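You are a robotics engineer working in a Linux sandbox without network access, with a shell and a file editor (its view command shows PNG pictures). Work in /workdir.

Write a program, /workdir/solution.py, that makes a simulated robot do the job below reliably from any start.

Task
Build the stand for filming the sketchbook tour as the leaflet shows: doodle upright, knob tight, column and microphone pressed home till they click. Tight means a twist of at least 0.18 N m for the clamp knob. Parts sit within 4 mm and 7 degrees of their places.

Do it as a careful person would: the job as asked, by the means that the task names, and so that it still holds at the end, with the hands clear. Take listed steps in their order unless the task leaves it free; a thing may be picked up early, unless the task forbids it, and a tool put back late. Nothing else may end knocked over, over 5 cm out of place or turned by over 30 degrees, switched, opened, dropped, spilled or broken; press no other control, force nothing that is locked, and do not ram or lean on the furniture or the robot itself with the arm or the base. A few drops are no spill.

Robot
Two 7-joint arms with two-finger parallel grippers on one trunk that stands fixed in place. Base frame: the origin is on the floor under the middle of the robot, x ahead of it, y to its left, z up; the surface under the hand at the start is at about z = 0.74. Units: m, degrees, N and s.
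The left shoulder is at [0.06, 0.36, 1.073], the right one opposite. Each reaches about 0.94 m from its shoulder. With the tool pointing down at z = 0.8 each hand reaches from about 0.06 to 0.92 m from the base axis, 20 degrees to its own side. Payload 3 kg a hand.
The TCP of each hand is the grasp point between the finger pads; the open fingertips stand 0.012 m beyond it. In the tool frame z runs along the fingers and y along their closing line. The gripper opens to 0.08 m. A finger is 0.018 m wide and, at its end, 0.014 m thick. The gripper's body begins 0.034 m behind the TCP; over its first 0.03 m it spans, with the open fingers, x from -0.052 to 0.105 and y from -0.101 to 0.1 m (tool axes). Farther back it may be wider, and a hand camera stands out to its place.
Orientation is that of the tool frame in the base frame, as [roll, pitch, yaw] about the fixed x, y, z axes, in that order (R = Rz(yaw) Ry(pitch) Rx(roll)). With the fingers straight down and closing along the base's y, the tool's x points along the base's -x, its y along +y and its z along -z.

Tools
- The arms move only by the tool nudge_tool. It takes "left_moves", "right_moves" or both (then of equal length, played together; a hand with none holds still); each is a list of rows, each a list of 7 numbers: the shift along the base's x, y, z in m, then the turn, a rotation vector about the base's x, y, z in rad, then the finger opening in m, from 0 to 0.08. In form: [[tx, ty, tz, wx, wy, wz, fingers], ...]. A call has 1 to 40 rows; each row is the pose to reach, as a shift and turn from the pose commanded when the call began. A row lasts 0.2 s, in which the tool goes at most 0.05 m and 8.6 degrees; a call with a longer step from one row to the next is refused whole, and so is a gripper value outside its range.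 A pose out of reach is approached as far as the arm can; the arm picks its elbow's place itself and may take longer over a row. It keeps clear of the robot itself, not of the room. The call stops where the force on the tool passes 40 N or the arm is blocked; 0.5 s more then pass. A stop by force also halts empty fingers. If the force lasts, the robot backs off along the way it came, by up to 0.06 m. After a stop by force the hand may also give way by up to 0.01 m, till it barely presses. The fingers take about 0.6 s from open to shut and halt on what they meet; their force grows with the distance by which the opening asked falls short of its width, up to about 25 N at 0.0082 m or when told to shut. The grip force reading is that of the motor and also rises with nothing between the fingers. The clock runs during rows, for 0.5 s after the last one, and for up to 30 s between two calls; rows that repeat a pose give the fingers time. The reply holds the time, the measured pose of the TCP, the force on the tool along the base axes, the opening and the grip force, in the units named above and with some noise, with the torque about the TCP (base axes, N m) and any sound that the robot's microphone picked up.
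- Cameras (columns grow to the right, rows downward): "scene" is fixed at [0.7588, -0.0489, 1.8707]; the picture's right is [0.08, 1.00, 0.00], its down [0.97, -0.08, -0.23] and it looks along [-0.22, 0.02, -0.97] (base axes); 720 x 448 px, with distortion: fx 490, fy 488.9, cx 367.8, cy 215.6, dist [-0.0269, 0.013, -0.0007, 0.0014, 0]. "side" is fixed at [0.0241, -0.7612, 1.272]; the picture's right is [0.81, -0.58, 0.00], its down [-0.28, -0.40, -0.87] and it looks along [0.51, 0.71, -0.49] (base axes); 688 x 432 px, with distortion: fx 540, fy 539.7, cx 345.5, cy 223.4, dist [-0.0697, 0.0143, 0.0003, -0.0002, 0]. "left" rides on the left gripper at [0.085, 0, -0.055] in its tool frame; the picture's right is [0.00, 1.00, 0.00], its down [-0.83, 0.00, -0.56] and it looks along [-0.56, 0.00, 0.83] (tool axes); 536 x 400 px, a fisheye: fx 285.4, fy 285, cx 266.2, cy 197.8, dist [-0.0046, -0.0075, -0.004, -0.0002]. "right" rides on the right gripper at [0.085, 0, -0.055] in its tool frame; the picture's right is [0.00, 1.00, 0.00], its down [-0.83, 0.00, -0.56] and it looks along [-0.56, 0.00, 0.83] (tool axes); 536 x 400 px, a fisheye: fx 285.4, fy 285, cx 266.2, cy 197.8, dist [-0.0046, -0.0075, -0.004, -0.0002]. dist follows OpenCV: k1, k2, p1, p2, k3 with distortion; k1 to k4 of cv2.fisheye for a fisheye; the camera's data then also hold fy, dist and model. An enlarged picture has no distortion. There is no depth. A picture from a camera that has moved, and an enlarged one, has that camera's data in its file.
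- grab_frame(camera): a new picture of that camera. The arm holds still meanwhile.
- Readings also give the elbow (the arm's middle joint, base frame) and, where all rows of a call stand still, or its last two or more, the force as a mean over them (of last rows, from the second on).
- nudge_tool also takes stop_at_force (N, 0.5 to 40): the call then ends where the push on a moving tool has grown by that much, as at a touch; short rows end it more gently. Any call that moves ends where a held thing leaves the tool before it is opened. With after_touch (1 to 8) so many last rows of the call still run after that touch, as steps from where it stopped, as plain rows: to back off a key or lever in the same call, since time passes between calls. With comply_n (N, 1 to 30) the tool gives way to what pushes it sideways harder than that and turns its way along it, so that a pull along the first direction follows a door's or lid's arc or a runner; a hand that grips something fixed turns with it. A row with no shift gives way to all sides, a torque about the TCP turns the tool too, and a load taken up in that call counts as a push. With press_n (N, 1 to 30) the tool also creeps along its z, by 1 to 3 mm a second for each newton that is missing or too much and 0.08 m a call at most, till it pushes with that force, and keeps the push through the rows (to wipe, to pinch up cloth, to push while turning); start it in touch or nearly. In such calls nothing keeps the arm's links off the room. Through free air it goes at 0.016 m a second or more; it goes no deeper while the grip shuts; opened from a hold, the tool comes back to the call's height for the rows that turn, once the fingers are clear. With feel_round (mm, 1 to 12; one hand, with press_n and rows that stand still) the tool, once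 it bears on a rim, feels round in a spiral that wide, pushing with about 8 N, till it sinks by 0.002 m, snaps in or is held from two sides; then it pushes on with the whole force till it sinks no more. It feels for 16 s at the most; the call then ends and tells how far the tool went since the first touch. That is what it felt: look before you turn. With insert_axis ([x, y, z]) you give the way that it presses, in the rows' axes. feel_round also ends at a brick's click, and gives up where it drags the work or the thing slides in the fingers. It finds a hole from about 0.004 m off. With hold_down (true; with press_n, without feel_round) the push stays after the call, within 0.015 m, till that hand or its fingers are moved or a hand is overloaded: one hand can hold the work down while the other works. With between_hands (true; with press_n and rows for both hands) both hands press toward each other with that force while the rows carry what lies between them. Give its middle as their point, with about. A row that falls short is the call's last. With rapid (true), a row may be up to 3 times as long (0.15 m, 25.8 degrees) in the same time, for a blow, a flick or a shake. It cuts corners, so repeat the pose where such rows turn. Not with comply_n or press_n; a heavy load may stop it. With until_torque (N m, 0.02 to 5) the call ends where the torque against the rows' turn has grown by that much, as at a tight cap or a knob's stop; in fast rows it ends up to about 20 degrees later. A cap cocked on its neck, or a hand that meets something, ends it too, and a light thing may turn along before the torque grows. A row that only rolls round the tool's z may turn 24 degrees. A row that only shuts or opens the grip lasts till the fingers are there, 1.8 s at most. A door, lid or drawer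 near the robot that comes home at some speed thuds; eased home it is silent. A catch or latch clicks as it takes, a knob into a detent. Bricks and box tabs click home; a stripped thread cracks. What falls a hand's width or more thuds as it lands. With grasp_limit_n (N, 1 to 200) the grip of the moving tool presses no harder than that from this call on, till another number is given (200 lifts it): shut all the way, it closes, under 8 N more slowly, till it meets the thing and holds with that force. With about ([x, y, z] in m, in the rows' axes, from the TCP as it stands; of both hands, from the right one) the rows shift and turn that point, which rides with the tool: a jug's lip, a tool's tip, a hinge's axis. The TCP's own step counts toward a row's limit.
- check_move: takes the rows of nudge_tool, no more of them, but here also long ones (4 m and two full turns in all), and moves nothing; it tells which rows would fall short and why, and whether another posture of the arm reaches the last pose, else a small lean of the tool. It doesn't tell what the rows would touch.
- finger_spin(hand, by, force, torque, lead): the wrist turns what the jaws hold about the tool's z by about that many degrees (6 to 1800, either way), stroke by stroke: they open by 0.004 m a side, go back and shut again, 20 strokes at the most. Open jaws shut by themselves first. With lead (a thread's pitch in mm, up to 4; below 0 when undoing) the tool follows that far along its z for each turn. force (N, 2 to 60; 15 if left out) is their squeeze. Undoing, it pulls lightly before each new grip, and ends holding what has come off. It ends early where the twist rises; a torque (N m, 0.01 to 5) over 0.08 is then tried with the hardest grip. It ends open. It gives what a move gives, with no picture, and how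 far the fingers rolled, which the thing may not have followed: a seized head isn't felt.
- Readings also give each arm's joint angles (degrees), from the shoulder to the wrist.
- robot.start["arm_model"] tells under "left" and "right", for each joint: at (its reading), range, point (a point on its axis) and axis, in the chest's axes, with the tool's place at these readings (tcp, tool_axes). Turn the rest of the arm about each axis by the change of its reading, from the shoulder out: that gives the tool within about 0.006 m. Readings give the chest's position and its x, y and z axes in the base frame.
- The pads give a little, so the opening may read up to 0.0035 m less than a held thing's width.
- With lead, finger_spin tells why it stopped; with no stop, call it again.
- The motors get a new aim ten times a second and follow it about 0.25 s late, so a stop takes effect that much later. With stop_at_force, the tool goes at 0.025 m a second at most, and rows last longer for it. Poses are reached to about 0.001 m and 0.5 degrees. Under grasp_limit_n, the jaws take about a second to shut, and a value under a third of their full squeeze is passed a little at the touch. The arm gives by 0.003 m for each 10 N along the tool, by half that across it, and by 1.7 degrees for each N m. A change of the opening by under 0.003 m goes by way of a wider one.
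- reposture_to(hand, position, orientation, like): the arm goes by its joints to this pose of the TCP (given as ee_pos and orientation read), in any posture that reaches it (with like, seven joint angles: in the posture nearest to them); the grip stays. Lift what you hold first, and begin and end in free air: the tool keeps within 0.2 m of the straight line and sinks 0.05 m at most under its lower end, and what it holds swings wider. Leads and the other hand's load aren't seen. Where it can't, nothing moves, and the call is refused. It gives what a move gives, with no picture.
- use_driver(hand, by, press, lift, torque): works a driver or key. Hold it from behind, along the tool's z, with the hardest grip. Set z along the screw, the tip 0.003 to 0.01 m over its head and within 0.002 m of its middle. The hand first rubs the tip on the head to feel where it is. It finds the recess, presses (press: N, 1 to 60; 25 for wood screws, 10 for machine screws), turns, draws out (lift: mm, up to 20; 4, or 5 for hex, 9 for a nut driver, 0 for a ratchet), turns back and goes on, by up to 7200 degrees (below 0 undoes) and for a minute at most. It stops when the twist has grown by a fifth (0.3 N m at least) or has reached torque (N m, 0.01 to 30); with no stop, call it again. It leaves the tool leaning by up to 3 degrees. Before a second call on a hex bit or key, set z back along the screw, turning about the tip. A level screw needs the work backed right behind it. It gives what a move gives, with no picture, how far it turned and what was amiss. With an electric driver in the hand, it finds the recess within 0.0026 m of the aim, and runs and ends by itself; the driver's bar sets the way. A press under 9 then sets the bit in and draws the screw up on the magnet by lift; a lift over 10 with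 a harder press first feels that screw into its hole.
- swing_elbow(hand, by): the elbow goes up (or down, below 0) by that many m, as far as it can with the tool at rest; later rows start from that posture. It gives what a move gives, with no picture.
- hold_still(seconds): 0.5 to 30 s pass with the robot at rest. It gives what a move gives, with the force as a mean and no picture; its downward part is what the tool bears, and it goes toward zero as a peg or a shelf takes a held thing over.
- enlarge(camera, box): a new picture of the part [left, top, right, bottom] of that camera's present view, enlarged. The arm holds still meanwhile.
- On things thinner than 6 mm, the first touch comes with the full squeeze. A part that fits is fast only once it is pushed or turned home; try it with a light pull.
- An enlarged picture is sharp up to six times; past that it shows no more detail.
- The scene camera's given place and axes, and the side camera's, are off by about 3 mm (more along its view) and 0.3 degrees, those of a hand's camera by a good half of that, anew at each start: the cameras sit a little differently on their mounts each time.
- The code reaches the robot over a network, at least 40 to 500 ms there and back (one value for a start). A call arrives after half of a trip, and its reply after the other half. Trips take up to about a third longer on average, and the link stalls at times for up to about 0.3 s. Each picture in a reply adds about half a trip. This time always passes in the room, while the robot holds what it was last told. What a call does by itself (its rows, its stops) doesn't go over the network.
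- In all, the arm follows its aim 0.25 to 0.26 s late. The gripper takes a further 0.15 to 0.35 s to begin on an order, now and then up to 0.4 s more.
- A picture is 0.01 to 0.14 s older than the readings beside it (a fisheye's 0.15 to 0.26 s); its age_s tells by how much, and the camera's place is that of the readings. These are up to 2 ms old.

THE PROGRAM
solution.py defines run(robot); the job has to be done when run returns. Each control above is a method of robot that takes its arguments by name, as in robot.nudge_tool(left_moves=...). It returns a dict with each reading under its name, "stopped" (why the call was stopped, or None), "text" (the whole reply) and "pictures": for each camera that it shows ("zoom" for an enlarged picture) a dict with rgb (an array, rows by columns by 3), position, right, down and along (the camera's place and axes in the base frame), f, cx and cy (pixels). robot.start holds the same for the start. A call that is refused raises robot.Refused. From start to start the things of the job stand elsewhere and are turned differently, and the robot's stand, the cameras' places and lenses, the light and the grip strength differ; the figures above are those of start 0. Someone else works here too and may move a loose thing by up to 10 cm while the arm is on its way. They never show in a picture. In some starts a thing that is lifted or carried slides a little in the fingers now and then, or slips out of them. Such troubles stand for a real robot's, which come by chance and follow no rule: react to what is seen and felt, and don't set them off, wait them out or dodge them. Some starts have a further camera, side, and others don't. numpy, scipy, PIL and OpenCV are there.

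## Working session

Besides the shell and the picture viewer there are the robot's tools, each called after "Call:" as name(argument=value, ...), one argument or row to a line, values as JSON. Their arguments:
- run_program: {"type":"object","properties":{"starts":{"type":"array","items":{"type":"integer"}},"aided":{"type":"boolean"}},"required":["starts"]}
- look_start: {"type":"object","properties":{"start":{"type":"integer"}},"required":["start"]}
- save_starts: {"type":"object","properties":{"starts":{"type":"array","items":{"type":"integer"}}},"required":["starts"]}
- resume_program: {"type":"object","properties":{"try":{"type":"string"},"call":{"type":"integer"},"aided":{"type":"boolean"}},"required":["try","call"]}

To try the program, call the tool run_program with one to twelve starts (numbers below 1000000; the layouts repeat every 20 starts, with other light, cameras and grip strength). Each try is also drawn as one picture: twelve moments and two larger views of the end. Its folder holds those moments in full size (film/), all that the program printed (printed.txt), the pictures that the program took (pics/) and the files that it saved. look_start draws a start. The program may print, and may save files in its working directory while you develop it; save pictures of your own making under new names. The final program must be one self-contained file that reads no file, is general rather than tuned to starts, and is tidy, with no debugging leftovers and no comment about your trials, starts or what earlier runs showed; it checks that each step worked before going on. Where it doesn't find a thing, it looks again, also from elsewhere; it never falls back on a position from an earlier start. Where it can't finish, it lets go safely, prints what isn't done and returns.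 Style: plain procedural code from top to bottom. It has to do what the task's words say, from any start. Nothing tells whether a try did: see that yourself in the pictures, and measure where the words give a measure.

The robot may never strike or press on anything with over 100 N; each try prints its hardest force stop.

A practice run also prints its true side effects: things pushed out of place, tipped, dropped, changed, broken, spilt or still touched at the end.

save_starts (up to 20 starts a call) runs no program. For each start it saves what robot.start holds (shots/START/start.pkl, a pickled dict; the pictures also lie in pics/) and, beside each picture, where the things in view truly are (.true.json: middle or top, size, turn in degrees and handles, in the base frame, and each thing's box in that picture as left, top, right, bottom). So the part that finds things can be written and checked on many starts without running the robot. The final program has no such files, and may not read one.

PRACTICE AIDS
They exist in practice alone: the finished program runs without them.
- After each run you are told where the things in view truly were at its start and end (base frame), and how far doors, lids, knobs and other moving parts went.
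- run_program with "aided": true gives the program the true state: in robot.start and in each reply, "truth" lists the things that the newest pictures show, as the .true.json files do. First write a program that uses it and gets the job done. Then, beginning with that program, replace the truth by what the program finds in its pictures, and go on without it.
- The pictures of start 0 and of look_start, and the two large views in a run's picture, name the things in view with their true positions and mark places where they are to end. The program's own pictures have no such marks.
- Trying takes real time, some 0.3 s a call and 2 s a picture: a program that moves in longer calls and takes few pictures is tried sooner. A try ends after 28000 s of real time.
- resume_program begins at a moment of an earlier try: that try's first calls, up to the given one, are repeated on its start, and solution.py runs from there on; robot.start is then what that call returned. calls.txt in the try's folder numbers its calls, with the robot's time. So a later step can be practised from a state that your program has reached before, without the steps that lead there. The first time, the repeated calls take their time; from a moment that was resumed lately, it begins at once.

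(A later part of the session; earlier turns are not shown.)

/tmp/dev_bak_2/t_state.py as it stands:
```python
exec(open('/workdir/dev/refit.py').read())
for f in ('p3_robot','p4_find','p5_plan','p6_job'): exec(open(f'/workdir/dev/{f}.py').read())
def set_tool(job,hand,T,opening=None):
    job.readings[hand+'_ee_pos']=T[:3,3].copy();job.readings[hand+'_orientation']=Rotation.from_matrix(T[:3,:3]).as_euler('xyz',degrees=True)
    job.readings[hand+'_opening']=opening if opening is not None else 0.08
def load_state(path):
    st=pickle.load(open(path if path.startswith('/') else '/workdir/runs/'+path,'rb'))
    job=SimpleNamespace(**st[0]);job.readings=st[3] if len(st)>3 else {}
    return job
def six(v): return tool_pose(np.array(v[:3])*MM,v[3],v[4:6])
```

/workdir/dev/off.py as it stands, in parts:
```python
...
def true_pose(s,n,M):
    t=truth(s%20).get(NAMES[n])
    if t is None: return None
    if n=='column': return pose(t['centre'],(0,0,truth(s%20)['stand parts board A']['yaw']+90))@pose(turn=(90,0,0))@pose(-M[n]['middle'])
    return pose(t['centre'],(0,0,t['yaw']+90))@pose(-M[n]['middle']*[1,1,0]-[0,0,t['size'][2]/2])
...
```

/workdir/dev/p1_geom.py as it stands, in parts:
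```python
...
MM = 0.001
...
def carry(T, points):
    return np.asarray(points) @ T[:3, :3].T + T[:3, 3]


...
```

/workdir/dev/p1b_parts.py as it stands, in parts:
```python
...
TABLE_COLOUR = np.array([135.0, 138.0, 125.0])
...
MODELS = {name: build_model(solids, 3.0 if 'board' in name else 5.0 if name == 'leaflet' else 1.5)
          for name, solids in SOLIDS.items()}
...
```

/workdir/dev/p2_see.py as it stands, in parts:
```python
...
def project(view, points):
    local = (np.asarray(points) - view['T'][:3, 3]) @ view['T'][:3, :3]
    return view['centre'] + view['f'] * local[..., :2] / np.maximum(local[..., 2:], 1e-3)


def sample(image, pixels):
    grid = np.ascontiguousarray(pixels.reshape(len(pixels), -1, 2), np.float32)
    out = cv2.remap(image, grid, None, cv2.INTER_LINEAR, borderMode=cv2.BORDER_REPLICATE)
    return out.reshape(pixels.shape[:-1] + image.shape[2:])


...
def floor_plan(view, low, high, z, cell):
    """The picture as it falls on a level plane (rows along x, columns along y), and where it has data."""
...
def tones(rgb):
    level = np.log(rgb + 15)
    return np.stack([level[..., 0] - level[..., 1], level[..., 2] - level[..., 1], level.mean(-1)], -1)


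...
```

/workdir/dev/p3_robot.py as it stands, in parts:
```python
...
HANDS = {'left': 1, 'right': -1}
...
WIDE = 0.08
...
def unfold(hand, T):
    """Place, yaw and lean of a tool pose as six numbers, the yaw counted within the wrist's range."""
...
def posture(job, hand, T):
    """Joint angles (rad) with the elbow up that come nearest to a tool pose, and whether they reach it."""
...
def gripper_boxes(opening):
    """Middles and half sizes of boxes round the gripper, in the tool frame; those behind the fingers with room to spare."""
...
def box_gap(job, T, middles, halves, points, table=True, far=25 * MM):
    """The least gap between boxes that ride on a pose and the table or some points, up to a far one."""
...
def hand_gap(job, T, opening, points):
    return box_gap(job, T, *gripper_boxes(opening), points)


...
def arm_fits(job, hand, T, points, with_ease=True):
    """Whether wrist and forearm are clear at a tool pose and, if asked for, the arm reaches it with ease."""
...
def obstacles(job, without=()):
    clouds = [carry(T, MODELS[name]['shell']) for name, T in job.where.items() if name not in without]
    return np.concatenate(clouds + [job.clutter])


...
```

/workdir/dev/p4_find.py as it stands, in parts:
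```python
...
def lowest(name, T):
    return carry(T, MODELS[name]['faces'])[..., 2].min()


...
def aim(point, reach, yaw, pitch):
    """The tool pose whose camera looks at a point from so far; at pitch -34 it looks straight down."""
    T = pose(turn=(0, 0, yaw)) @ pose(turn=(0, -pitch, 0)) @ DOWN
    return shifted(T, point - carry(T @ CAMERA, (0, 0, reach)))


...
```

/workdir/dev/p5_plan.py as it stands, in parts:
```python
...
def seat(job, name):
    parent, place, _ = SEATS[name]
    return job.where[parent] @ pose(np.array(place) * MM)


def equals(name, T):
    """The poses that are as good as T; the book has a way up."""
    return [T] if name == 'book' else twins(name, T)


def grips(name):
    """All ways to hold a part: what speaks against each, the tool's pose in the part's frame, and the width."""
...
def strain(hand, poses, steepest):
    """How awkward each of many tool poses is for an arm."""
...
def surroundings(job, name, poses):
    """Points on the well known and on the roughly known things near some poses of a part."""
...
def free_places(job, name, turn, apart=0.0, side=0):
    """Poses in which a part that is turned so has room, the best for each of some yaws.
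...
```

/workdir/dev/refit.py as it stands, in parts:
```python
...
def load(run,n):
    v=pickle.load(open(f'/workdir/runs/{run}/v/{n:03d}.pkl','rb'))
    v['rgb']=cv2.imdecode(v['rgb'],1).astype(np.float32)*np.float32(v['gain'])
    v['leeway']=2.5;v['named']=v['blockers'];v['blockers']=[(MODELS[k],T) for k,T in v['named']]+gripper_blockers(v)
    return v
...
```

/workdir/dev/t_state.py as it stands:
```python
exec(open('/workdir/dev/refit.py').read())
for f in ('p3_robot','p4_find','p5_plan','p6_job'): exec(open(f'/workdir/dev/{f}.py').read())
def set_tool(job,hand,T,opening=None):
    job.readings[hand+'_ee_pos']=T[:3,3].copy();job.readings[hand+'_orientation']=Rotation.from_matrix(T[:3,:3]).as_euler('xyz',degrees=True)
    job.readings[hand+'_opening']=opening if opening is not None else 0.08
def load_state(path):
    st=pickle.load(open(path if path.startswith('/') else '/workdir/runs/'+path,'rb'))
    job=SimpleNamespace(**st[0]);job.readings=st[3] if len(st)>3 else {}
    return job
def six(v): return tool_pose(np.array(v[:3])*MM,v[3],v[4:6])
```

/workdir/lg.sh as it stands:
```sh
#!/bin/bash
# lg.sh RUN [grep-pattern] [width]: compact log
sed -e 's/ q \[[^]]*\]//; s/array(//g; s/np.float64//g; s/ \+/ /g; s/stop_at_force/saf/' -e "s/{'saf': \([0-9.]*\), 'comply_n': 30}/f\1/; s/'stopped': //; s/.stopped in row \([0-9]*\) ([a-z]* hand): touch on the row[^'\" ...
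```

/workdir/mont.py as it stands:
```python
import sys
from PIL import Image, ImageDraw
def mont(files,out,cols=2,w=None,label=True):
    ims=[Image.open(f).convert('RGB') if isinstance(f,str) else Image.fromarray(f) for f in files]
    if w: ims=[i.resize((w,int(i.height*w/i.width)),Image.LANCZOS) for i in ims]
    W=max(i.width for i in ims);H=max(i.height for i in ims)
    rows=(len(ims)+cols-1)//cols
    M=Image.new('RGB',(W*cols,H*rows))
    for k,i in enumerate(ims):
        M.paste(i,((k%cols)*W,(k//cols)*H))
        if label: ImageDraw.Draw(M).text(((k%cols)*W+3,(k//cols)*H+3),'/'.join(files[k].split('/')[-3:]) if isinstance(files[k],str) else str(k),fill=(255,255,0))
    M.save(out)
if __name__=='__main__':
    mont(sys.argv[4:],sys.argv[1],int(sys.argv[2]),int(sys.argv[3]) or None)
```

```bash
cd /workdir && ls runs/016_start33/state*; cat > /tmp/t1.py <<'EOF'
exec(open('/workdir/dev/t_state.py').read())
job=load_state(glob.glob('/workdir/runs/016_start33/state_*_setback.pkl')[0]);name='battery'
print(job.where[name],job.table,lowest(name,job.where[name]))
def why(job,name,goals,onto):
    start=job.where[name];exact,rough=surroundings(job,name,[start]);at_pick=np.concatenate([exact,carry(start,MODELS[name]['shell'])]),rough
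    at_place=surroundings(job,name,goals);costs,holds,widths=grips(name)
    ends=np.array([T for g in goals for T in equals(name,g)]);picks,places=np.array(equals(name,start))@holds[:,None],ends@holds[:,None]
    for hand in HANDS:
        pc,qc=strain(hand,picks,92),strain(hand,places,92);tot=costs+pc.min(1)+qc.min(1)
        for k in np.argsort(tot)[:5]:
            i,j=pc[k].argmin(),qc[k].argmin();o=min(WIDE,widths[k]+.008);B=gripper_boxes(o)
            g=lambda T,P,t:round(box_gap(job,T,*B,P,t)/MM,1)
            print(hand,k,round(tot[k],1),holds[k][:3,3]/MM,'pick',unfold(hand,picks[k,i]),[g(picks[k,i],P,t) for P,t in ((exact,True),(at_pick[0],False),(rough,False))],arm_fits(job,hand,picks[k,i],rough),'place',unfold(hand,places[k,j]),[g(places[k,j],P,True) for P in at_place],arm_fits(job,hand,places[k,j],at_place[1]))
why(job,name,free_places(job,name,(0,0,0)),False)
why(job,name,[seat(job,name)],True)
EOF
OMP_NUM_THREADS=1 python3 /tmp/t1.py
```

```text
runs/016_start33/state_057_battery.pkl
runs/016_start33/state_094_setback.pkl
runs/016_start33/state_340_setback.pkl
[[-1.    0.   -0.    0.44]
 [-0.    0.    1.   -0.11]
 [ 0.    1.   -0.    0.76]
 [ 0.    0.    0.    1.  ]] 0.7419979795262273 0.7475679863308385
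left 510 7.4 [-0.    8.13 18.13] pick [  0.44  -0.09   0.77 -89.97 -45.25   0.02] [np.float64(-20.6), np.float64(4.0), np.float64(1.6)] True place [   0.45   -0.11    0.77 -135.     31.82  -31.82] [np.float64(3.6), np.float64(9.2)] True
left 446 7.4 [ 0.   -8.13  1.87] pick [  0.44  -0.09   0.77 -89.97 -45.25   0.02] [np.float64(-20.6), np.float64(4.0), np.float64(1.6)] True place [   0.45   -0.11    0.77 -135.     31.82  -31.82] [np.float64(3.6), np.float64(9.2)] True
left 476 7.4 [-0.    8.13  1.87] pick [  0.44  -0.09   0.77 -89.97 -45.25   0.02] [np.float64(-20.6), np.float64(4.0), np.float64(1.6)] True place [   0.45   -0.11    0.77 -135.     31.82  -31.82] [np.float64(3.6), np.float64(9.2)] True
left 412 7.4 [ 0.   -8.13 18.13] pick [  0.44  -0.09   0.77 -89.97 -45.25   0.02] [np.float64(-20.6), np.float64(4.0), np.float64(1.6)] True place [   0.45   -0.11    0.77 -135.     31.82  -31.82] [np.float64(3.6), np.float64(9.2)] True
left 444 7.7 [ 0.   -8.13  1.87] pick [  0.44  -0.11   0.77 -90.01  44.75   0.04] [np.float64(6.8), np.float64(4.0), np.float64(8.8)] True place [  0.44  -0.09   0.77 -90.   -45.     0.  ] [np.float64(-24.7), np.float64(-24.7)] True
right 510 7.2 [-0.    8.13 18.13] pick [ 0.44 -0.11  0.77 89.99 44.75  0.04] [np.float64(-19.5), np.float64(-16.6), np.float64(-17.3)] True place [  0.44  -0.09   0.77  90.   -45.    -0.  ] [np.float64(3.5), np.float64(-16.1)] True
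right 446 7.2 [ 0.   -8.13  1.87] pick [ 0.44 -0.11  0.77 89.99 44.75  0.04] [np.float64(-19.5), np.float64(-16.6), np.float64(-17.3)] True place [  0.44  -0.09   0.77  90.   -45.     0.  ] [np.float64(3.5), np.float64(-16.1)] True
right 412 7.2 [ 0.   -8.13 18.13] pick [ 0.44 -0.11  0.77 89.99 44.75  0.04] [np.float64(-19.5), np.float64(-16.6), np.float64(-17.3)] True place [  0.44  -0.09   0.77  90.   -45.    -0.  ] [np.float64(3.5), np.float64(-16.1)] True
right 476 7.2 [-0.    8.13  1.87] pick [ 0.44 -0.11  0.77 89.99 44.75  0.04] [np.float64(-19.5), np.float64(-16.6), np.float64(-17.3)] True place [  0.44  -0.09   0.77  90.   -45.     0.  ] [np.float64(3.5), np.float64(-16.1)] True
right 444 7.2 [ 0.   -8.13  1.87] pick [  0.44  -0.09   0.77  90.03 -45.25   0.02] [np.float64(6.2), np.float64(4.0), np.float64(-13.7)] True place [  0.45  -0.11   0.77  45.    31.82 -31.82] [np.float64(-24.7), np.float64(-24.7)] False
left 508 8.0 [-0.    8.13 18.13] pick [  0.44  -0.11   0.77 -90.01  44.75   0.04] [np.float64(6.8), np.float64(4.0), np.float64(8.8)] True place [  0.67   0.05   0.78 -89.92 -44.99  -0.06] [np.float64(-18.6), np.float64(-14.7)] True
left 444 8.0 [ 0.   -8.13  1.87] pick [  0.44  -0.11   0.77 -90.01  44.75   0.04] [np.float64(6.8), np.float64(4.0), np.float64(8.8)] True place [  0.67   0.05   0.78 -89.92 -44.99  -0.06] [np.float64(-18.6), np.float64(-14.7)] True
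left 478 8.0 [-0.    8.13  1.87] pick [  0.44  -0.11   0.77 -90.01  44.75   0.04] [np.float64(6.8), np.float64(4.0), np.float64(8.8)] True place [  0.67   0.05   0.78 -89.92 -44.99  -0.06] [np.float64(-18.6), np.float64(-14.7)] True
left 414 8.0 [ 0.   -8.13 18.13] pick [  0.44  -0.11   0.77 -90.01  44.75   0.04] [np.float64(6.8), np.float64(4.0), np.float64(8.8)] True place [  0.67   0.05   0.78 -89.92 -44.99  -0.06] [np.float64(-18.6), np.float64(-14.7)] True
left 412 8.1 [ 0.   -8.13 18.13] pick [  0.44  -0.09   0.77 -89.97 -45.25   0.02] [np.float64(-20.6), np.float64(4.0), np.float64(1.6)] True place [  0.67   0.03   0.78 -89.92  45.01   0.07] [np.float64(0.9), np.float64(19.2)] True
right 444 7.6 [ 0.   -8.13  1.87] pick [  0.44  -0.09   0.77  90.03 -45.25   0.02] [np.float64(6.2), np.float64(4.0), np.float64(-13.7)] True place [ 0.67  0.03  0.78 90.08 45.01  0.07] [np.float64(-14.7), np.float64(-14.7)] True
right 508 7.6 [-0.    8.13 18.13] pick [  0.44  -0.09   0.77  90.03 -45.25   0.02] [np.float64(6.2), np.float64(4.0), np.float64(-13.7)] True place [ 0.67  0.03  0.78 90.08 45.01  0.07] [np.float64(-14.7), np.float64(-14.7)] True
right 478 7.6 [-0.    8.13  1.87] pick [  0.44  -0.09   0.77  90.03 -45.25   0.02] [np.float64(6.2), np.float64(4.0), np.float64(-13.7)] True place [ 0.67  0.03  0.78 90.08 45.01  0.07] [np.float64(-14.7), np.float64(-14.7)] True
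right 414 7.6 [ 0.   -8.13 18.13] pick [  0.44  -0.09   0.77  90.03 -45.25   0.02] [np.float64(6.2), np.float64(4.0), np.float64(-13.7)] True place [ 0.67  0.03  0.78 90.08 45.01  0.07] [np.float64(-14.7), np.float64(-14.7)] True
right 482 7.9 [-0.    9.96  4.25] pick [  0.44  -0.09   0.77  90.02 -30.25   0.03] [np.float64(8.1), np.float64(4.0), np.float64(18.4)] True place [ 0.67  0.03  0.77 90.07 60.01  0.09] [np.float64(-44.1), np.float64(-44.1)] True
```

```bash
cd /workdir && ./lg.sh 016_start26 'SETBACK|=====|plan|recog|sight rest' 170 | tail -22; ./lg.sh 016_start30 'SETBACK|=====|plan|recog|sight' 200 | cut -c1-170 | (head -32; echo ...; tail -12)
```

```text
plan rest None
plan rest None
plan rest None
SETBACK no grip takes the rest toward its place
fit recognise rest v [85, 88] x4 score 0.64 moved [-1.15 1.41 -4.07] [0.31 -0.17 0.19] err [-0.5 0.4 0.8]
fit recognise rest v [85, 88] x4 score 0.64 moved [-1.15 1.43 -4.1] [-2.87 0.12 0.21] err [-0.5 0.4 0.8]
plan rest None
plan rest None
plan rest None
SETBACK no grip takes the rest toward its place
fit recognise rest v [102, 105] x4 score 0.64 moved [0.02 -0.08 0.06] [0.2 -0.23 -0.02] err [-0.4 0.4 0.9]
fit recognise rest v [102, 105] x4 score 0.64 moved [0.02 -0.08 0.04] [0.01 -0.1 -0.01] err [-0.4 0.4 0.9]
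plan rest None
plan rest None
plan rest None
SETBACK no grip takes the rest toward its place
fit recognise rest v [120, 123] x4 score 0.64 moved [0.03 0.11 0.07] [0.27 -0.18 0.04] err [-0.4 0.5 0.9]
fit recognise rest v [120, 123] x4 score 0.64 moved [0.04 0.11 0.03] [0.23 0.02 0.06] err [-0.4 0.5 0.9]
plan rest None
plan rest None
plan rest None
SETBACK no grip takes the rest toward its place
sight base scene [('0.82', [0.52, -0.105, 0.764], 1.0), ('0.22', [0.52, -0.093, 0.762], 1.0)]
sight leaflet scene [('0.66', [0.784, -0.066, 0.884], 1.0), ('0.43', [0.77, -0.068, 0.885], 1.0)]
sight leaflet scene [('0.62', [0.774, -0.061, 0.886], 1.0), ('0.41', [0.763, -0.072, 0.879], 1.0)]
sight left board scene [('0.73', [0.448, 0.156, 0.754], 1.0), ('0.50', [0.411, 0.157, 0.761], 1.0)]
sight right board scene [('0.55', [0.46, -0.376, 0.749], 1.0), ('0.38', [0.415, -0.373, 0.755], 1.0)]
sight battery scene [('0.82', [0.496, 0.164, 0.756], 1.0), ('0.21', [0.498, 0.163, 0.755], 1.0)]
sight book scene [('0.71', [0.359, -0.449, 0.756], 1.0), ('0.23', [0.344, -0.45, 0.756], 1.0)]
sight short spacer scene [('0.75', [0.386, -0.279, 0.763], 1.0), ('0.62', [0.386, -0.278, 0.763], 1.0)]
sight knob scene [('0.51', [0.348, -0.555, 0.754], 1.0), ('0.02', [0.352, -0.539, 0.754], 1.0)]
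sight microphone scene [('0.81', [0.641, -0.092, 0.766], 1.0), ('0.28', [0.704, -0.588, 0.766], 1.0)]
sight camera scene [('0.75', [0.373, -0.028, 0.764], 1.0), ('0.20', [0.581, -0.098, 0.762], 1.0)]
sight rest scene [('0.65', [0.444, -0.398, 0.757], 1.0), ('0.27', [0.439, -0.375, 0.757], 1.0)]
sight ring light scene [('0.78', [0.331, 0.222, 0.757], 1.0), ('0.53', [0.319, 0.207, 0.756], 1.0)]
sight arm scene [('0.65', [0.603, -0.344, 0.759], 1.0), ('0.19', [0.537, -0.406, 0.757], 1.0)]
sight column scene [('0.53', [0.558, 0.163, 0.761], 0.0), ('0.50', [0.558, 0.224, 0.762], -0.0)]
sight long spacer scene [('0.46', [0.338, -0.313, 0.775], 1.0), ('0.33', [0.337, -0.313, 0.775], 1.0)]
sight long spacer 52 [('0.85', [0.341, -0.311, 0.778], 1.0), ('0.41', [0.335, -0.309, 0.762], -0.0)]
sight long spacer 55 [('0.79', [0.341, -0.313, 0.778], 1.0), ('0.36', [0.34, -0.31, 0.778], 1.0)]
sight long spacer 58 [('0.26', [0.476, -0.328, 0.777], 1.0), ('0.23', [0.456, -0.529, 0.761], -0.0)]
sight long spacer 64 [('0.29', [0.56, -0.226, 0.764], -0.0), ('0.25', [0.643, -0.367, 0.76], -0.0)]
sight long spacer 73 [('0.40', [0.323, -0.003, 0.758], 0.0), ('0.32', [0.381, -0.072, 0.755], -0.0)]
sight long spacer 82 [('0.28', [0.619, -0.366, 0.78], 1.0), ('0.26', [0.63, -0.354, 0.762], 0.0)]
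sight long spacer 91 [('0.20', [0.455, -0.524, 0.772], 1.0), ('0.19', [0.454, -0.72, 0.772], 1.0)]
sight long spacer 94 [('0.30', [0.654, -0.135, 0.77], -0.0), ('0.28', [0.623, -0.13, 0.77], -0.0)]
sight long spacer 103 [('0.21', [0.649, -0.726, 0.754], 0.0), ('0.20', [0.649, -0.512, 0.771], 1.0)]
sight long spacer 112 [('0.22', [0.637, -0.301, 0.772], 1.0), ('0.21', [0.648, -0.311, 0.755], 0.0)]
sight long spacer 123 [('0.30', [0.367, 0.018, 0.76], -0.0), ('0.21', [0.431, 0.011, 0.761], -0.0)]
sight long spacer 135 [('0.21', [0.817, -0.33, 0.755], -0.0), ('0.20', [0.834, -0.345, 0.755], -0.0)]
sight long spacer 144 [('0.27', [0.628, -0.039, 0.755], 0.0), ('0.23', [0.639, -0.118, 0.755], -0.0)]
sight long spacer 155 [('0.26', [0.617, 0.198, 0.76], -0.0), ('0.23', [0.647, 0.008, 0.763], -0.0)]
sight long spacer 166 [('0.24', [0.838, -0.507, 0.772], 1.0), ('0.21', [0.765, -0.626, 0.755], -0.0)]
sight long spacer 178 [('0.21', [0.772, 0.193, 0.755], -0.0), ('0.17', [0.818, 0.203, 0.755], -0.0)]
...
plan battery None
SETBACK no grip takes the battery toward its place
fit recognise battery v [317, 320] x4 score 0.82 moved [0.46 -0.25 -0.81] [-0.05 0.07 0.03] err [-0.4 1.4 0.6]
plan battery None
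plan battery None
plan battery None
SETBACK no grip takes the battery toward its place
fit recognise battery v [334, 337] x4 score 0.79 moved [-0.39 -0.18 0.46] [-0.04 0.06 -0.02] err [-0.8 1.2 1.]
plan battery None
plan battery None
plan battery None
SETBACK no grip takes the battery toward its place
```

```bash
cd /workdir && ./lg.sh 016_start30 '' 200 | awk '/sight long spacer scene/{f=1} f&&n++<14'; cat > /tmp/t2.py <<'EOF'
exec(open('/workdir/dev/t_state.py').read())
out=[]
for run,name in [('016_start26','rest'),('016_start30','battery'),('016_start33','battery'),('016_start30','long spacer')]:
    f=sorted(glob.glob(f'/workdir/runs/{run}/v/*_scene.jpg'),key=lambda f:int(f.split('/')[-1].split('_')[0]))[0]
    v=pickle.load(open(f[:-3]+'pkl','rb'));v['rgb']=cv2.imread(f)[...,::-1].astype(np.float32)
    c=true_pose(int(run[-2:]),name,MODELS)[:3,3]
    g=np.stack([*np.meshgrid(np.arange(150,-150,-.75),np.arange(150,-150,-.75),indexing='ij'),np.full((400,400),12.)],-1)*MM+[c[0],c[1],.74]
    out.append(np.clip(sample(v['rgb'],project(v,g)),0,255).astype(np.uint8))
cv2.imwrite('/tmp/b.png',np.hstack(out)[...,::-1])
EOF
OMP_NUM_THREADS=1 python3 /tmp/t2.py
```

```text
sight long spacer scene [('0.46', [0.338, -0.313, 0.775], 1.0), ('0.33', [0.337, -0.313, 0.775], 1.0)]
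 #51 t104.6 r 11 [361.8 -309. 861.2 0.3 0.2 24.8] F [0.1, 0.0, 0.0] o 0.0801 
sight long spacer 52 [('0.85', [0.341, -0.311, 0.778], 1.0), ('0.41', [0.335, -0.309, 0.762], -0.0)]
 #54 t129.5 r 4 [400.4 -260.2 859.5 0.2 -0.1 25.1] F [0.0, -0.4, 0.0] o 0.0801 
sight long spacer 55 [('0.79', [0.341, -0.313, 0.778], 1.0), ('0.36', [0.34, -0.31, 0.778], 1.0)]
 #57 t154.8 r 7 [402.3 -441. 859.9 -0.2 0.1 25.1] F [-0.5, -0.2, 0.5] o 0.0801 
sight long spacer 58 [('0.26', [0.476, -0.328, 0.777], 1.0), ('0.23', [0.456, -0.529, 0.761], -0.0)]
 #60 t177.7 r 15 [309.4 -565.6 899.2 60. 17.4 -10.3] F [-0.1, -0.1, 0.5] o 0.0801 
fit look_round long spacer v [58, 61] x8 score 0.14 moved [-4.17 -203.7 -17.61] [-46.52 107.04 91.19] err [131.6 -220.3 -16.8]
 #63 t182.3 r 15 [581.9 -259.9 860.9 -0.2 -0.1 25.2] F [-0.2, -0.5, 0.1] o 0.0801 
sight long spacer 64 [('0.29', [0.56, -0.226, 0.764], -0.0), ('0.25', [0.643, -0.367, 0.76], -0.0)]
 #66 t205.2 r 14 [545.7 -284.3 858. 60. 0.1 0.] F [0.4, 0.5, -0.7] o 0.0801 
fit look_round long spacer v [64, 67] x12 score 0.19 moved [-3.57 -3.71 13.72] [2.8 -7.83 -3.03] err [216.4 81. 1.3]
 #69 t211.0 r 20 [546. -236.2 859. -60. -0.2 -0.3] F [0.3, 0.2, -0.3] o 0.0801 
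```

View /tmp/b.png

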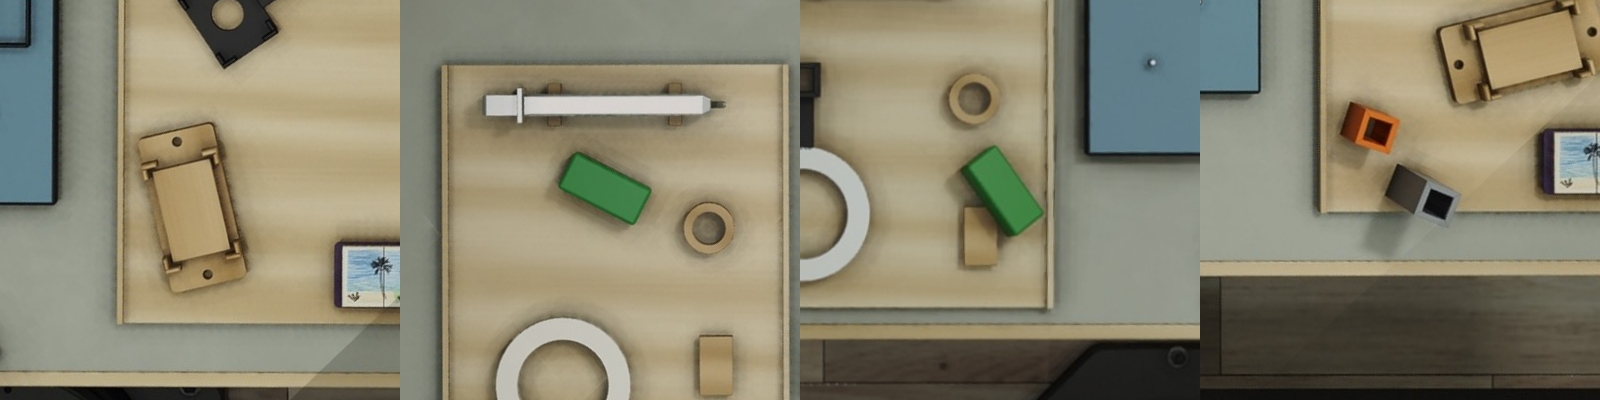

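```bash
cd /workdir && cat >> dev/t_state.py <<'EOF'
def why(job,name,goals,top=4):
    start=job.where[name];exact,rough=surroundings(job,name,[start]);own=carry(start,MODELS[name]['shell'])
    at_place=surroundings(job,name,goals);costs,holds,widths=grips(name)
    ends=np.array([T for g in goals for T in equals(name,g)]);picks,places=np.array(equals(name,start))@holds[:,None],ends@holds[:,None]
    for hand in HANDS:
        pc,qc=strain(hand,picks,92),strain(hand,places,92);tot=costs+pc.min(1)+qc.min(1)
        for k in np.argsort(tot)[:top]:
            i,j=pc[k].argmin(),qc[k].argmin();o=min(WIDE,widths[k]+.008);B=gripper_boxes(o)
            g=lambda T,P,t:float(round(box_gap(job,T,*B,P,t)/MM,1))
            print(hand,k,round(tot[k],1),holds[k][:3,3]/MM,'pick',unfold(hand,picks[k,i]),[g(picks[k,i],P,t) for P,t in ((exact,True),(own,False),(rough,False))],arm_fits(job,hand,picks[k,i],rough),'place',unfold(hand,places[k,j]),[g(places[k,j],P,True) for P in at_place],arm_fits(job,hand,places[k,j],at_place[1]))
def last_state(run,tag='setback',k=-1): return load_state(sorted(glob.glob(f'/workdir/runs/{run}/state_*_{tag}.pkl'),key=lambda f:int(f.split('/')[-1].split('_')[1]))[k])
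EOF
cat > /tmp/t1.py <<'EOF'
exec(open('/workdir/dev/t_state.py').read())
for run,name in [('016_start26','rest'),('016_start30','battery')]:
    job=last_state(run);print(run,job.table,{k:(T[:3,3]/MM).round().tolist() for k,T in job.where.items()},len(job.clutter))
    why(job,name,[seat(job,name)])
job=last_state('016_start30');P=obstacles(job);pt=np.array([.338,-.313,.77])
for yaw,pitch in [(50,0),(-50,0),(60,0),(-60,0),(50,-20),(-50,-20),(-50,20),(50,20)]:
    T=aim(pt,.17,yaw,pitch);print(yaw,pitch,T[:3,3],hand_gap(job,T,WIDE,P),np.degrees(posture(job,'right',T)[0]),posture(job,'right',T)[1],arm_fits(job,'right',T,P))
EOF
OMP_NUM_THREADS=1 python3 /tmp/t1.py
```

```text
016_start26 0.7420968339194355 {'base': [559.0, -49.0, 742.0], 'leaflet': [834.0, 34.0, 748.0], 'left board': [495.0, 225.0, 744.0], 'right board': [513.0, -330.0, 757.0], 'book': [411.0, -398.0, 756.0], 'short spacer': [781.0, -394.0, 742.0], 'knob': [453.0, -515.0, 742.0], 'microphone': [678.0, -183.0, 742.0], 'camera': [488.0, 117.0, 748.0], 'rest': [459.0, -251.0, 747.0], 'ring light': [528.0, 283.0, 748.0], 'arm': [662.0, -361.0, 749.0], 'column': [608.0, 319.0, 766.0], 'long spacer': [348.0, -86.0, 742.0], 'battery': [615.0, -111.0, 758.0]} 690
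left 21 1.3 [ 0.  0. 14.] pick [   0.46   -0.25    0.76 -166.53    0.27   -0.18] [-6.6, 3.9, 25.0] True place [  0.53  -0.05   0.77 -89.79   0.01   0.02] [2.7, 17.0] True
left 18 1.3 [ 0.  0. 14.] pick [   0.46   -0.25    0.76 -166.53    0.27   -0.18] [-6.6, 3.9, 25.0] True place [  0.53  -0.05   0.77 -89.79   0.01   0.02] [2.7, 17.0] True
left 22 2.1 [ 0.  0. 16.] pick [   0.46   -0.25    0.76 -166.53    0.27   -0.18] [-6.5, 3.9, 25.0] True place [  0.53  -0.05   0.77 -89.79   0.01   0.02] [4.7, 19.0] True
left 19 2.1 [ 0.  0. 16.] pick [   0.46   -0.25    0.76 -166.53    0.27   -0.18] [-6.5, 3.9, 25.0] True place [  0.53  -0.05   0.77 -89.79   0.01   0.02] [4.7, 19.0] True
right 21 0.2 [ 0.  0. 14.] pick [ 0.46 -0.25  0.76 13.47  0.27 -0.18] [-6.6, 3.9, 25.0] True place [ 0.53 -0.05  0.77 90.21  0.01  0.02] [2.7, 17.0] True
right 18 0.2 [ 0.  0. 14.] pick [ 0.46 -0.25  0.76 13.47  0.27 -0.18] [-6.6, 3.9, 25.0] True place [ 0.53 -0.05  0.77 90.21  0.01  0.02] [2.7, 17.0] True
right 19 1.0 [ 0.  0. 16.] pick [ 0.46 -0.25  0.76 13.47  0.27 -0.18] [-6.5, 3.9, 25.0] True place [ 0.53 -0.05  0.77 90.21  0.01  0.02] [4.7, 19.0] True
right 22 1.0 [ 0.  0. 16.] pick [ 0.46 -0.25  0.76 13.47  0.27 -0.18] [-6.5, 3.9, 25.0] True place [ 0.53 -0.05  0.77 90.21  0.01  0.02] [4.7, 19.0] True
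016_start30 0.7419982199847072 {'base': [510.0, -100.0, 742.0], 'leaflet': [803.0, -63.0, 753.0], 'left board': [448.0, 157.0, 755.0], 'right board': [461.0, -373.0, 741.0], 'battery': [495.0, 163.0, 747.0], 'book': [360.0, -448.0, 756.0], 'short spacer': [387.0, -278.0, 748.0], 'knob': [348.0, -555.0, 740.0], 'microphone': [641.0, -92.0, 742.0], 'camera': [372.0, -28.0, 742.0], 'rest': [445.0, -397.0, 748.0], 'ring light': [292.0, 278.0, 750.0], 'arm': [643.0, -306.0, 743.0], 'column': [558.0, 254.0, 766.0], 'long spacer': [339.0, -311.0, 748.0]} 1182
left 12 1.2 [ 0.   0.  21.5] pick [   0.5     0.16    0.77 -117.     -0.04    0.06] [-4.9, 4.0, 9.5] True place [ 0.57 -0.16  0.78  0.04  0.01  0.02] [3.6, 25.0] True
left 14 1.2 [ 0.   0.  21.5] pick [   0.5     0.16    0.77 -117.     -0.04    0.06] [-4.9, 4.0, 9.5] True place [ 0.57 -0.16  0.78  0.04  0.01  0.02] [3.6, 25.0] True
left 78 1.2 [ 0.   0.  -1.5] pick [   0.5     0.16    0.77 -117.     -0.04    0.06] [-4.9, 4.0, 9.5] True place [ 0.57 -0.16  0.78  0.04  0.01  0.02] [3.6, 25.0] True
left 76 1.2 [ 0.   0.  -1.5] pick [   0.5     0.16    0.77 -117.     -0.04    0.06] [-4.9, 4.0, 9.5] True place [ 0.57 -0.16  0.78  0.04  0.01  0.02] [3.6, 25.0] True
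right 78 0.8 [ 0.   0.  -1.5] pick [ 0.5   0.16  0.77 63.   -0.04  0.06] [-4.9, 4.0, 9.5] True place [ 0.57 -0.16  0.78  0.04  0.01  0.02] [3.6, 25.0] True
right 76 0.8 [ 0.   0.  -1.5] pick [ 0.5   0.16  0.77 63.   -0.04  0.06] [-4.9, 4.0, 9.5] True place [ 0.57 -0.16  0.78  0.04  0.01  0.02] [3.6, 25.0] True
right 14 0.8 [ 0.   0.  21.5] pick [ 0.5   0.16  0.77 63.   -0.04  0.06] [-4.9, 4.0, 9.5] True place [ 0.57 -0.16  0.78  0.04  0.01  0.02] [3.6, 25.0] True
right 12 0.8 [ 0.   0.  21.5] pick [ 0.5   0.16  0.77 63.   -0.04  0.06] [-4.9, 4.0, 9.5] True place [ 0.57 -0.16  0.78  0.04  0.01  0.02] [3.6, 25.0] True
50 0 [ 0.33 -0.32  0.86] 0.025 [  8.17 -25.82  -0.01 166.    -0.01  24.66 -41.8 ] False False
-50 0 [ 0.33 -0.3   0.86] 0.025 [ 11.46 -24.34  -0.01 166.    -0.01  23.94  61.49] False False
60 0 [ 0.33 -0.32  0.86] 0.025 [  7.91 -25.08  -0.01 166.    -0.01  24.3  -52.06] False False
-60 0 [ 0.33 -0.3   0.86] 0.025 [ 11.61 -23.49  -0.01 166.    -0.01  23.55  71.64] False False
50 -20 [ 0.35 -0.3   0.85] 0.025 [ 14.52  -6.66   1.54 163.22 -16.51  41.43 -19.82] True True
-50 -20 [ 0.35 -0.33  0.85] 0.025 [  3.78  -8.81  -2.65 166.    24.94  38.05  29.42] False False
-50 20 [ 0.31 -0.28  0.85] 0.025 [ 19.86 -29.06  -1.91 166.   -50.78  26.17 111.  ] False False
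50 20 [ 0.31 -0.34  0.85] 0.025 [  0.57 -91.    16.45 166.    36.38  67.44 -64.35] False False
```

```bash
cd /workdir && ./lg.sh 016_start23 '' 230 | grep -B16 -A1 "does not come tight" ; ./lg.sh 016_start23 '' 230 | grep "finge" | tail -3; echo; ./lg.sh 016_start24 'SETBACK|=====|refit_parent|measure_stand|TRUE' 170 | grep -B5 -A3 SETBACK; echo;  ./lg.sh 016_start25 'SETBACK|=====|refit_parent|measure_stand|TRUE|recognise column|plan book' 170 | grep -B4 -A1 SETBACK | head -50
```

```text
fit measure_grip knob v [346] x1 score 0.66 moved [0.02 0.11 0.05] [-0.01 0.07 -0.] err [-0.3 -1.4 2.3]
fit check_grip knob v [346] x6 score 0.66 moved [-0.01 0.12 0.1] [-0.02 0.2 -0.01] err [-0.3 -1.4 2.3]
fit refit_parent column v [347] x1 score 0.28 moved [-0.24 0.06 0.] [-0. -0. -0.] err [0.9 -0.1 1.2]
fit refit_parent column v [347] x1 score 0.49 moved [-0.97 0.5 0.] [-0. 0. 0.11] err [0.2 0.4 1.2]
 #348 t701.4 r 4 f6 [730.1 50.4 956.8 80.1 0.4 -0.1] F [0.6, 0.6, -0.4] o 0.0309 
 #349 t702.5 r 2 f6 [730.2 50.5 956.9 80.1 0.4 -0.2] F [0.0, 0.2, 0.4] o 0.0309 
 over [0.3 -0.3 13.7] [0. -0.1 -0.]
 #350 t704.1 r 9 f7 [730.1 49.7 951.1 80.1 0.4 -0.3] F [-1.1, -1.2, 0.2] o 0.0308 {T5, 'stopped in row 5 (right hand)': "touch on the row's line, as far along as the tool got"}
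 over [0.2 -1.1 7.9] [-0. -0.2 -0.]
 #351 t770.3 finge r 0 {'by': 1440, 'force': 20, 'torque': 0.3, 'lead': 1.0} [729.8 51.4 949.6 -70.4 -0.1 -0.5] F [0.1, -0.5, 0.7] o 0.0482 {'fingers rolled': 1050.0, 'strokes': 7}
 #352 t835.8 finge r 0 {'by': 1440, 'force': 20, 'torque': 0.3, 'lead': 1.0} [730.1 50.9 947. -70.8 -0.6 0.3] F [0.5, 0.5, 0.6] o 0.0479 {'fingers rolled': 900.0, 'strokes': 6}
 #353 t872.5 finge r 0 {'by': 1440, 'force': 20, 'torque': 0.3, 'lead': 1.0} [730.4 50.6 946.7 112.4 -1. -0.3] F [0.2, 0.2, -0.8] o 0.0483 {'the twist at the wrist rose to the torque asked for', 'fingers rolled': 209.0, 'strokes':
 over [0.2 -0.5 3.5] [-1.4 -0. 32.3]
 #354 t935.2 finge r 0 {'by': -1440, 'force': 40, 'lead': -1.0} [730.1 51. 948.4 233.7 -0.5 -0.5] F [-0.5, 0.4, -0.1] o 0.0449 {'fingers rolled': -661.0, 'strokes': 6}
 #355 t936.9 r 3 [730.1 51. 948.3 233.7 -0.5 -0.5] F [0.2, -0.2, -0.3] o 0.0377 
 #356 t940.0 r 12 f6 [729.7 51.4 988.4 233.7 -0.5 -0.5] F [0.0, 0.2, 0.5] o 0.0377 
SETBACK the knob does not come tight
 #358 t945.8 r 23 [452. -354.9 1056.8 73.9 -0.1 -0.2] F [0.8, -0.5, 0.4] o 0.0377 
 #353 t872.5 finge r 0 {'by': 1440, 'force': 20, 'torque': 0.3, 'lead': 1.0} [730.4 50.6 946.7 112.4 -1. -0.3] F [0.2, 0.2, -0.8] o 0.0483 {'the twist at the wrist rose to the torque asked for', 'fingers rolled': 209.0, 'strokes':
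 #354 t935.2 finge r 0 {'by': -1440, 'force': 40, 'lead': -1.0} [730.1 51. 948.4 233.7 -0.5 -0.5] F [-0.5, 0.4, -0.1] o 0.0449 {'fingers rolled': -661.0, 'strokes': 6}
 #388 t1050.8 finge l 0 {'by': 1440, 'force': 20, 'torque': 0.3, 'lead': 1.0} [730. 50.5 944.4 -111.1 -0. -0.3] F [-0.9, -0.6, -0.3] o 0.0473 {'the twist at the wrist rose to the torque asked for', 'fingers rolled': 628.0, 'stroke

fit measure_stand base v [134, 137] x1 score 0.74 moved [-0.16 -0.93 0.02] [-0. -0. 0.04] err [-0.1 -0.5 2.1]
fit refit_parent base v [157] x1 score 0.28 moved [-0.41 -0.04 -0.] [0. 0. -0.] err [-0.5 -0.5 2.1]
fit refit_parent base v [157] x1 score 0.30 moved [-2.11 -6.2 0.03] [-0. 0. 1.12] err [-2.2 -6.7 2.1]
fit refit_parent base v [158] x1 score 0.29 moved [-0.49 -0.04 -0.03] [0. 0. -0.] err [-0.6 -0.5 2.]
fit refit_parent base v [158] x1 score 0.29 moved [-1.48 -6.06 0.02] [-0. 0. 1.01] err [-1.5 -6.5 2.1]
SETBACK the stand is not where it was
fit measure_stand base v [186, 189] x1 score 0.74 moved [-0.05 0.21 -0.] [0. -0. 0.04] err [-0.1 -0.3 2.1]
fit refit_parent base v [211] x1 score 0.29 moved [-0.47 -0.03 -0.01] [0. 0. -0.] err [-0.6 -0.3 2.]
fit refit_parent base v [211] x1 score 0.31 moved [-1.14 -7.6 0.03] [-0. 0. 0.07] err [-1.3 -7.9 2.1]
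fit refit_parent base v [212] x1 score 0.30 moved [-0.56 0.04 -0.06] [0. 0. -0.] err [-0.7 -0.2 2.]
fit refit_parent base v [212] x1 score 0.28 moved [-0.96 -7.26 -0.] [-0. 0. 0.57] err [-1.1 -7.5 2.1]
SETBACK the stand is not where it was
fit measure_stand base v [240, 243] x1 score 0.75 moved [-0.11 -0.24 0.01] [0. -0. -0.02] err [-0.2 -0.5 2.1]
fit measure_stand base v [266, 269] x1 score 0.73 moved [-0.01 0.09 0.05] [-0. -0. 0.01] err [-0.2 -0.4 2.1]
fit refit_parent base v [288] x1 score 0.34 moved [-0.86 0.24 -0.09] [0. 0. -0.] err [-1.1 -0.2 2.]

===== book at call 99 cpu 66
plan book None
plan book None
plan book None
SETBACK no grip takes the book toward its place
plan book ('right', 'stand', 'cost 1.3', 'tcp', [-0. , -0. , 9.8]), 'pick', [78., 0., -0.]), 'place', [90., 0., 0.]), 'fall', (0.0))
--
fit refit_parent base v [170] x1 score 0.34 moved [-0.5 -0.14 0.] [0. 0. -0.] err [-0. -0.7 2.]
fit refit_parent base v [170] x1 score 0.35 moved [-0.67 -3.73 -0.01] [0. 0. -0.61] err [-0.2 -4.3 2.]
fit refit_parent base v [171] x1 score 0.34 moved [-0.52 -0.09 -0.03] [0. 0. -0.] err [-0. -0.6 2.]
fit refit_parent base v [171] x1 score 0.31 moved [-0.69 -3.75 -0.03] [0. 0. -0.41] err [-0.2 -4.3 2.]
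SETBACK the stand is not where it was
fit recognise column v [194, 197] x4 score 0.56 moved [0.36 1.71 -4.84] [1.07 -0.88 -0.09] err [0.8 1.2 0.5]
--
fit measure_stand base v [203, 206] x1 score 0.63 moved [0.14 -0.28 -0.05] [-0. 0. -0.01] err [0.6 -0.8 2.]
fit recognise column v [209] x4 score 0.56 moved [-0.09 -1.34 -0.4] [-0.22 -0.11 1.45] err [0.7 -0.2 0.1]
fit recognise column v [209] x4 score 0.57 moved [-2.07 3.55 -5.39] [15.18 16.66 1.46] err [-1.3 4.7 -4.9]
fit recognise column v [209] x8 score 0.63 moved [0.52 6.73 -7.05] [7.16 21.79 2.93] err [-2.9 3.6 -6.7]
SETBACK the column is not where it was
fit recognise column v [224, 227] x4 score 0.58 moved [0.02 -1.11 1.19] [1.11 -0.54 -0.07] err [0.8 0.1 1.7]
--
fit measure_stand base v [230, 233] x1 score 0.70 moved [-0.3 0.23 -0.02] [-0. -0. -0.02] err [0.3 -0.6 2.]
fit recognise column v [236] x4 score 0.56 moved [0. -0.18 -1.78] [-0.24 -0.12 1.5] err [0.8 -0.1 -0.1]
fit recognise column v [236] x4 score 0.57 moved [0.41 -1.24 -0.67] [-4.33 -2.51 1.55] err [1.2 -1.2 1.]
fit recognise column v [236] x8 score 0.61 moved [0.41 7.86 -8.46] [8.02 21.95 3.05] err [-3. 3.7 -6.9]
SETBACK the column is not where it was
fit recognise column v [251, 254] x4 score 0.56 moved [-0.02 -0.22 -0.1] [1.05 -0.51 -0.07] err [0.8 -0.2 1.6]
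--
fit refit_parent column v [387] x1 score 0.41 moved [-0.65 -0.08 -0.01] [0. -0. -0.] err [0.9 0.2 2.2]
fit refit_parent column v [387] x1 score 0.38 moved [-1.42 0.93 0.] [-0. -0. 0.35] err [0.1 1.2 2.2]
TRUE base [0.61, 0.05, 0.762] -90.0 colu [-0.3 0. -0.2] -90.0; shor [-0.3 0. 0.7] 180.0
===== arm at call 392 cpu 179
SETBACK the arm slipped out of the fingers
fit refit_parent column v [451] x1 score 0.25 moved [0.42 -0.04 -0.] [0. -0. 0.] err [1.3 0.1 2.2]
```

```bash
cd /workdir && python3 mont.py /tmp/m.png 3 520 runs/016_start24/v/157_refit_parent_base.jpg runs/016_start25/v/170_refit_parent_base.jpg runs/016_start25/v/209_recognise_column.jpg; ./lg.sh 016_start24 '' 200 | grep -A22 "#155 " | head -8;./lg.sh 016_start24 '' 200 | grep -B3 -A14 "v \[288\] x1 score 0.34" | cut -c1-150
```

```text
 #155 t276.6 l 21 [630.9 3.1 892.9 -90.4 -59.7 0.] F [-0.1, 0.1, -1.0] o 0.0157 
fit measure_grip column v [156] x1 score 0.75 moved [0.2 -0.12 0.07] [-0.03 0.32 0.05] err [-0.5 3.3 0.7]
fit refit_parent base v [157] x1 score 0.28 moved [-0.41 -0.04 -0.] [0. 0. -0.] err [-0.5 -0.5 2.1]
fit refit_parent base v [157] x1 score 0.30 moved [-2.11 -6.2 0.03] [-0. 0. 1.12] err [-2.2 -6.7 2.1]
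fit refit_parent base v [158] x1 score 0.29 moved [-0.49 -0.04 -0.03] [0. 0. -0.] err [-0.6 -0.5 2.]
fit refit_parent base v [158] x1 score 0.29 moved [-1.48 -6.06 0.02] [-0. 0. 1.01] err [-1.5 -6.5 2.1]
SETBACK the stand is not where it was
 #160 t283.9 l 24 [377.6 35.5 809.2 -134.8 20.9 -20.6] F [0.6, -0.3, -0.8] o 0.0157 
 #284 t551.9 l 13 f12 [399.6 -19.4 803.6 -90.6 30.4 -0.5] F [0.0, 0.0, -1.0] o 0.0156 
 #286 t557.1 l 22 [632.1 5.8 909.7 -89.8 -59.9 0.2] F [0.9, 0.3, -0.9] o 0.0156 
fit measure_grip column v [287] x1 score 0.75 moved [-0.03 -0.33 0.04] [-0.04 0.23 0.03] err [-0.7 2. 0.4]
fit refit_parent base v [288] x1 score 0.34 moved [-0.86 0.24 -0.09] [0. 0. -0.] err [-1.1 -0.2 2.]
fit refit_parent base v [288] x1 score 0.56 moved [-0.81 5.41 -0.05] [0. 0. -0.21] err [-1. 5. 2.1]
 #289 t559.4 l 5 f6 [629.8 11.3 899.3 -90.1 -60.9 0.1] F [-0.5, 0.3, -1.3] o 0.0156 
 #290 t560.4 l 2 f6 [630.5 12.3 898.6 -90. -60.4 0.1] F [0.2, 0.2, -1.2] o 0.0156 
 #291 t561.5 l 2 f6 [630.1 11.7 899.2 -90.4 -60.7 0.4] F [-0.7, 0.4, -0.8] o 0.0156 
 over [0.2 -0.3 30.6] [-0.1 -0.1 -0.2]
 #292 t563.4 l 18 f7 [630.2 11.5 892.7 -90.5 -60.6 0.5] F [1.0, -0.5, 0.3] o 0.0156 {T7, 'stopped in row 7 (left hand)': "touch on the row's line, as 
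 over [0.3 -0.3 24.1] [-0. -0.1 -0.3]
 #293 t564.6 l 15 f7 [630.2 11.5 892.7 -90.4 -60.6 0.4] F [0.3, 0.4, 0.3] o 0.0156 {T3, 'stopped in row 3 (left hand)': "touch on the row's line, as f
 over [0.3 -0.3 24.1] [-0. -0.1 -0.2]
 #294 t565.6 l 2 f12 [630.1 11.3 895. -90.4 -60.6 0.4] F [-0.5, 0.8, -1.1] o 0.0156 
 #295 t566.6 l 2 f6 [632.8 12.1 894.9 -90.4 -60.6 0.4] F [0.4, -0.1, -1.4] o 0.0156 
 over [2.9 0.3 26.3] [-0. -0.1 -0.2]
 #296 t568.0 l 16 f7 [632.9 12.3 892.7 -90.5 -60.6 0.4] F [0.4, -0.7, 1.1] o 0.0156 {T4, 'stopped in row 4 (left hand)': "touch on the row's line, as 
 over [3.1 0.5 24.1] [-0. -0.1 -0.2]
```

View /tmp/m.png

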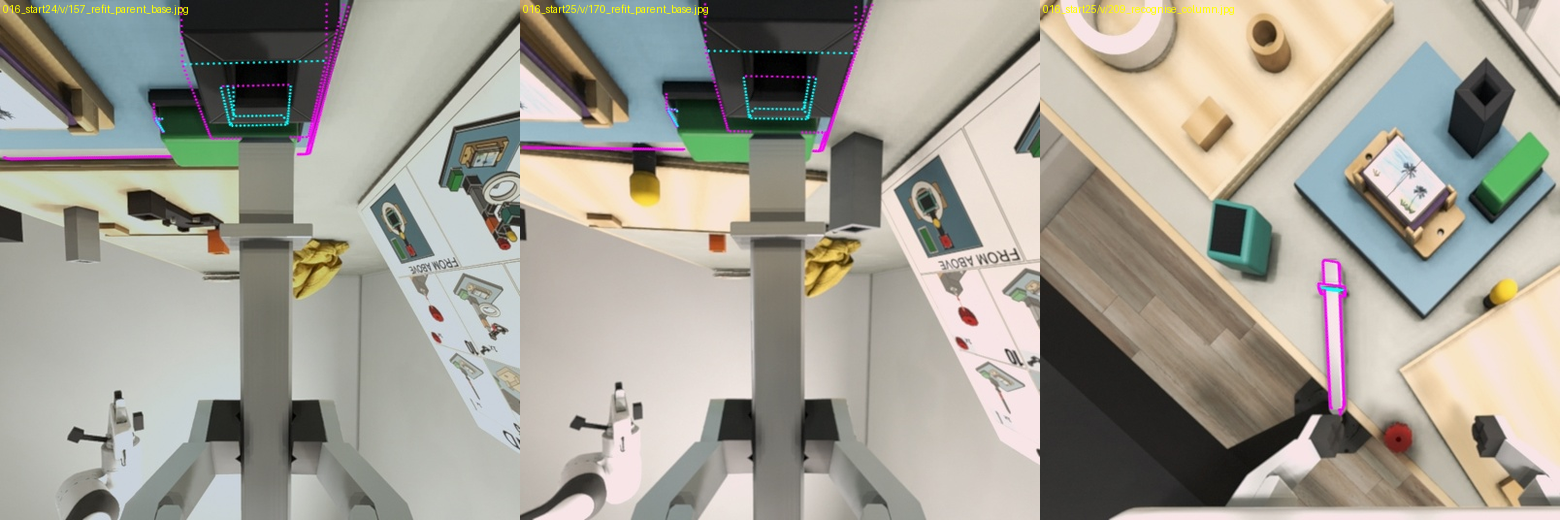

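```bash
cd /workdir && cat > /tmp/t2.py <<'EOF'
exec(open('/workdir/dev/t_state.py').read())
out=[];out2=[]
for run in ['016_start26','016_start30','016_start33','016_start27']:
    f=sorted(glob.glob(f'/workdir/runs/{run}/v/*_scene.jpg'),key=lambda f:int(f.split('/')[-1].split('_')[0]))[0]
    v=pickle.load(open(f[:-3]+'pkl','rb'));v['rgb']=cv2.imread(f)[...,::-1].astype(np.float32)
    job=last_state(run,'battery')
    rgb,shown,grid=floor_plan(v,(0.15,-1.0),(1.1,0.8),0.74,4*MM)
    t=tones(rgb);t0=tones(TABLE_COLOUR)
    m=shown&(abs(t[...,0]-t0[0])<0.025)&(abs(t[...,1]-t0[1])<0.04)&(abs(t[...,2]-t0[2])<0.45)
    im=np.clip(rgb*shown[...,None],0,255).astype(np.uint8)
    for p in job.clutter: im[int((p[0]-.15)/.004),int((p[1]+1)/.004)]=(255,0,0)
    out.append(im[::-1,::-1]);out2.append(np.uint8(m*255)[::-1,::-1,None].repeat(3,2))
cv2.imwrite('/tmp/b.png',np.vstack([np.hstack(out),np.hstack(out2)])[...,::-1])
EOF
OMP_NUM_THREADS=1 python3 /tmp/t2.py
```

```text
(no output)
```

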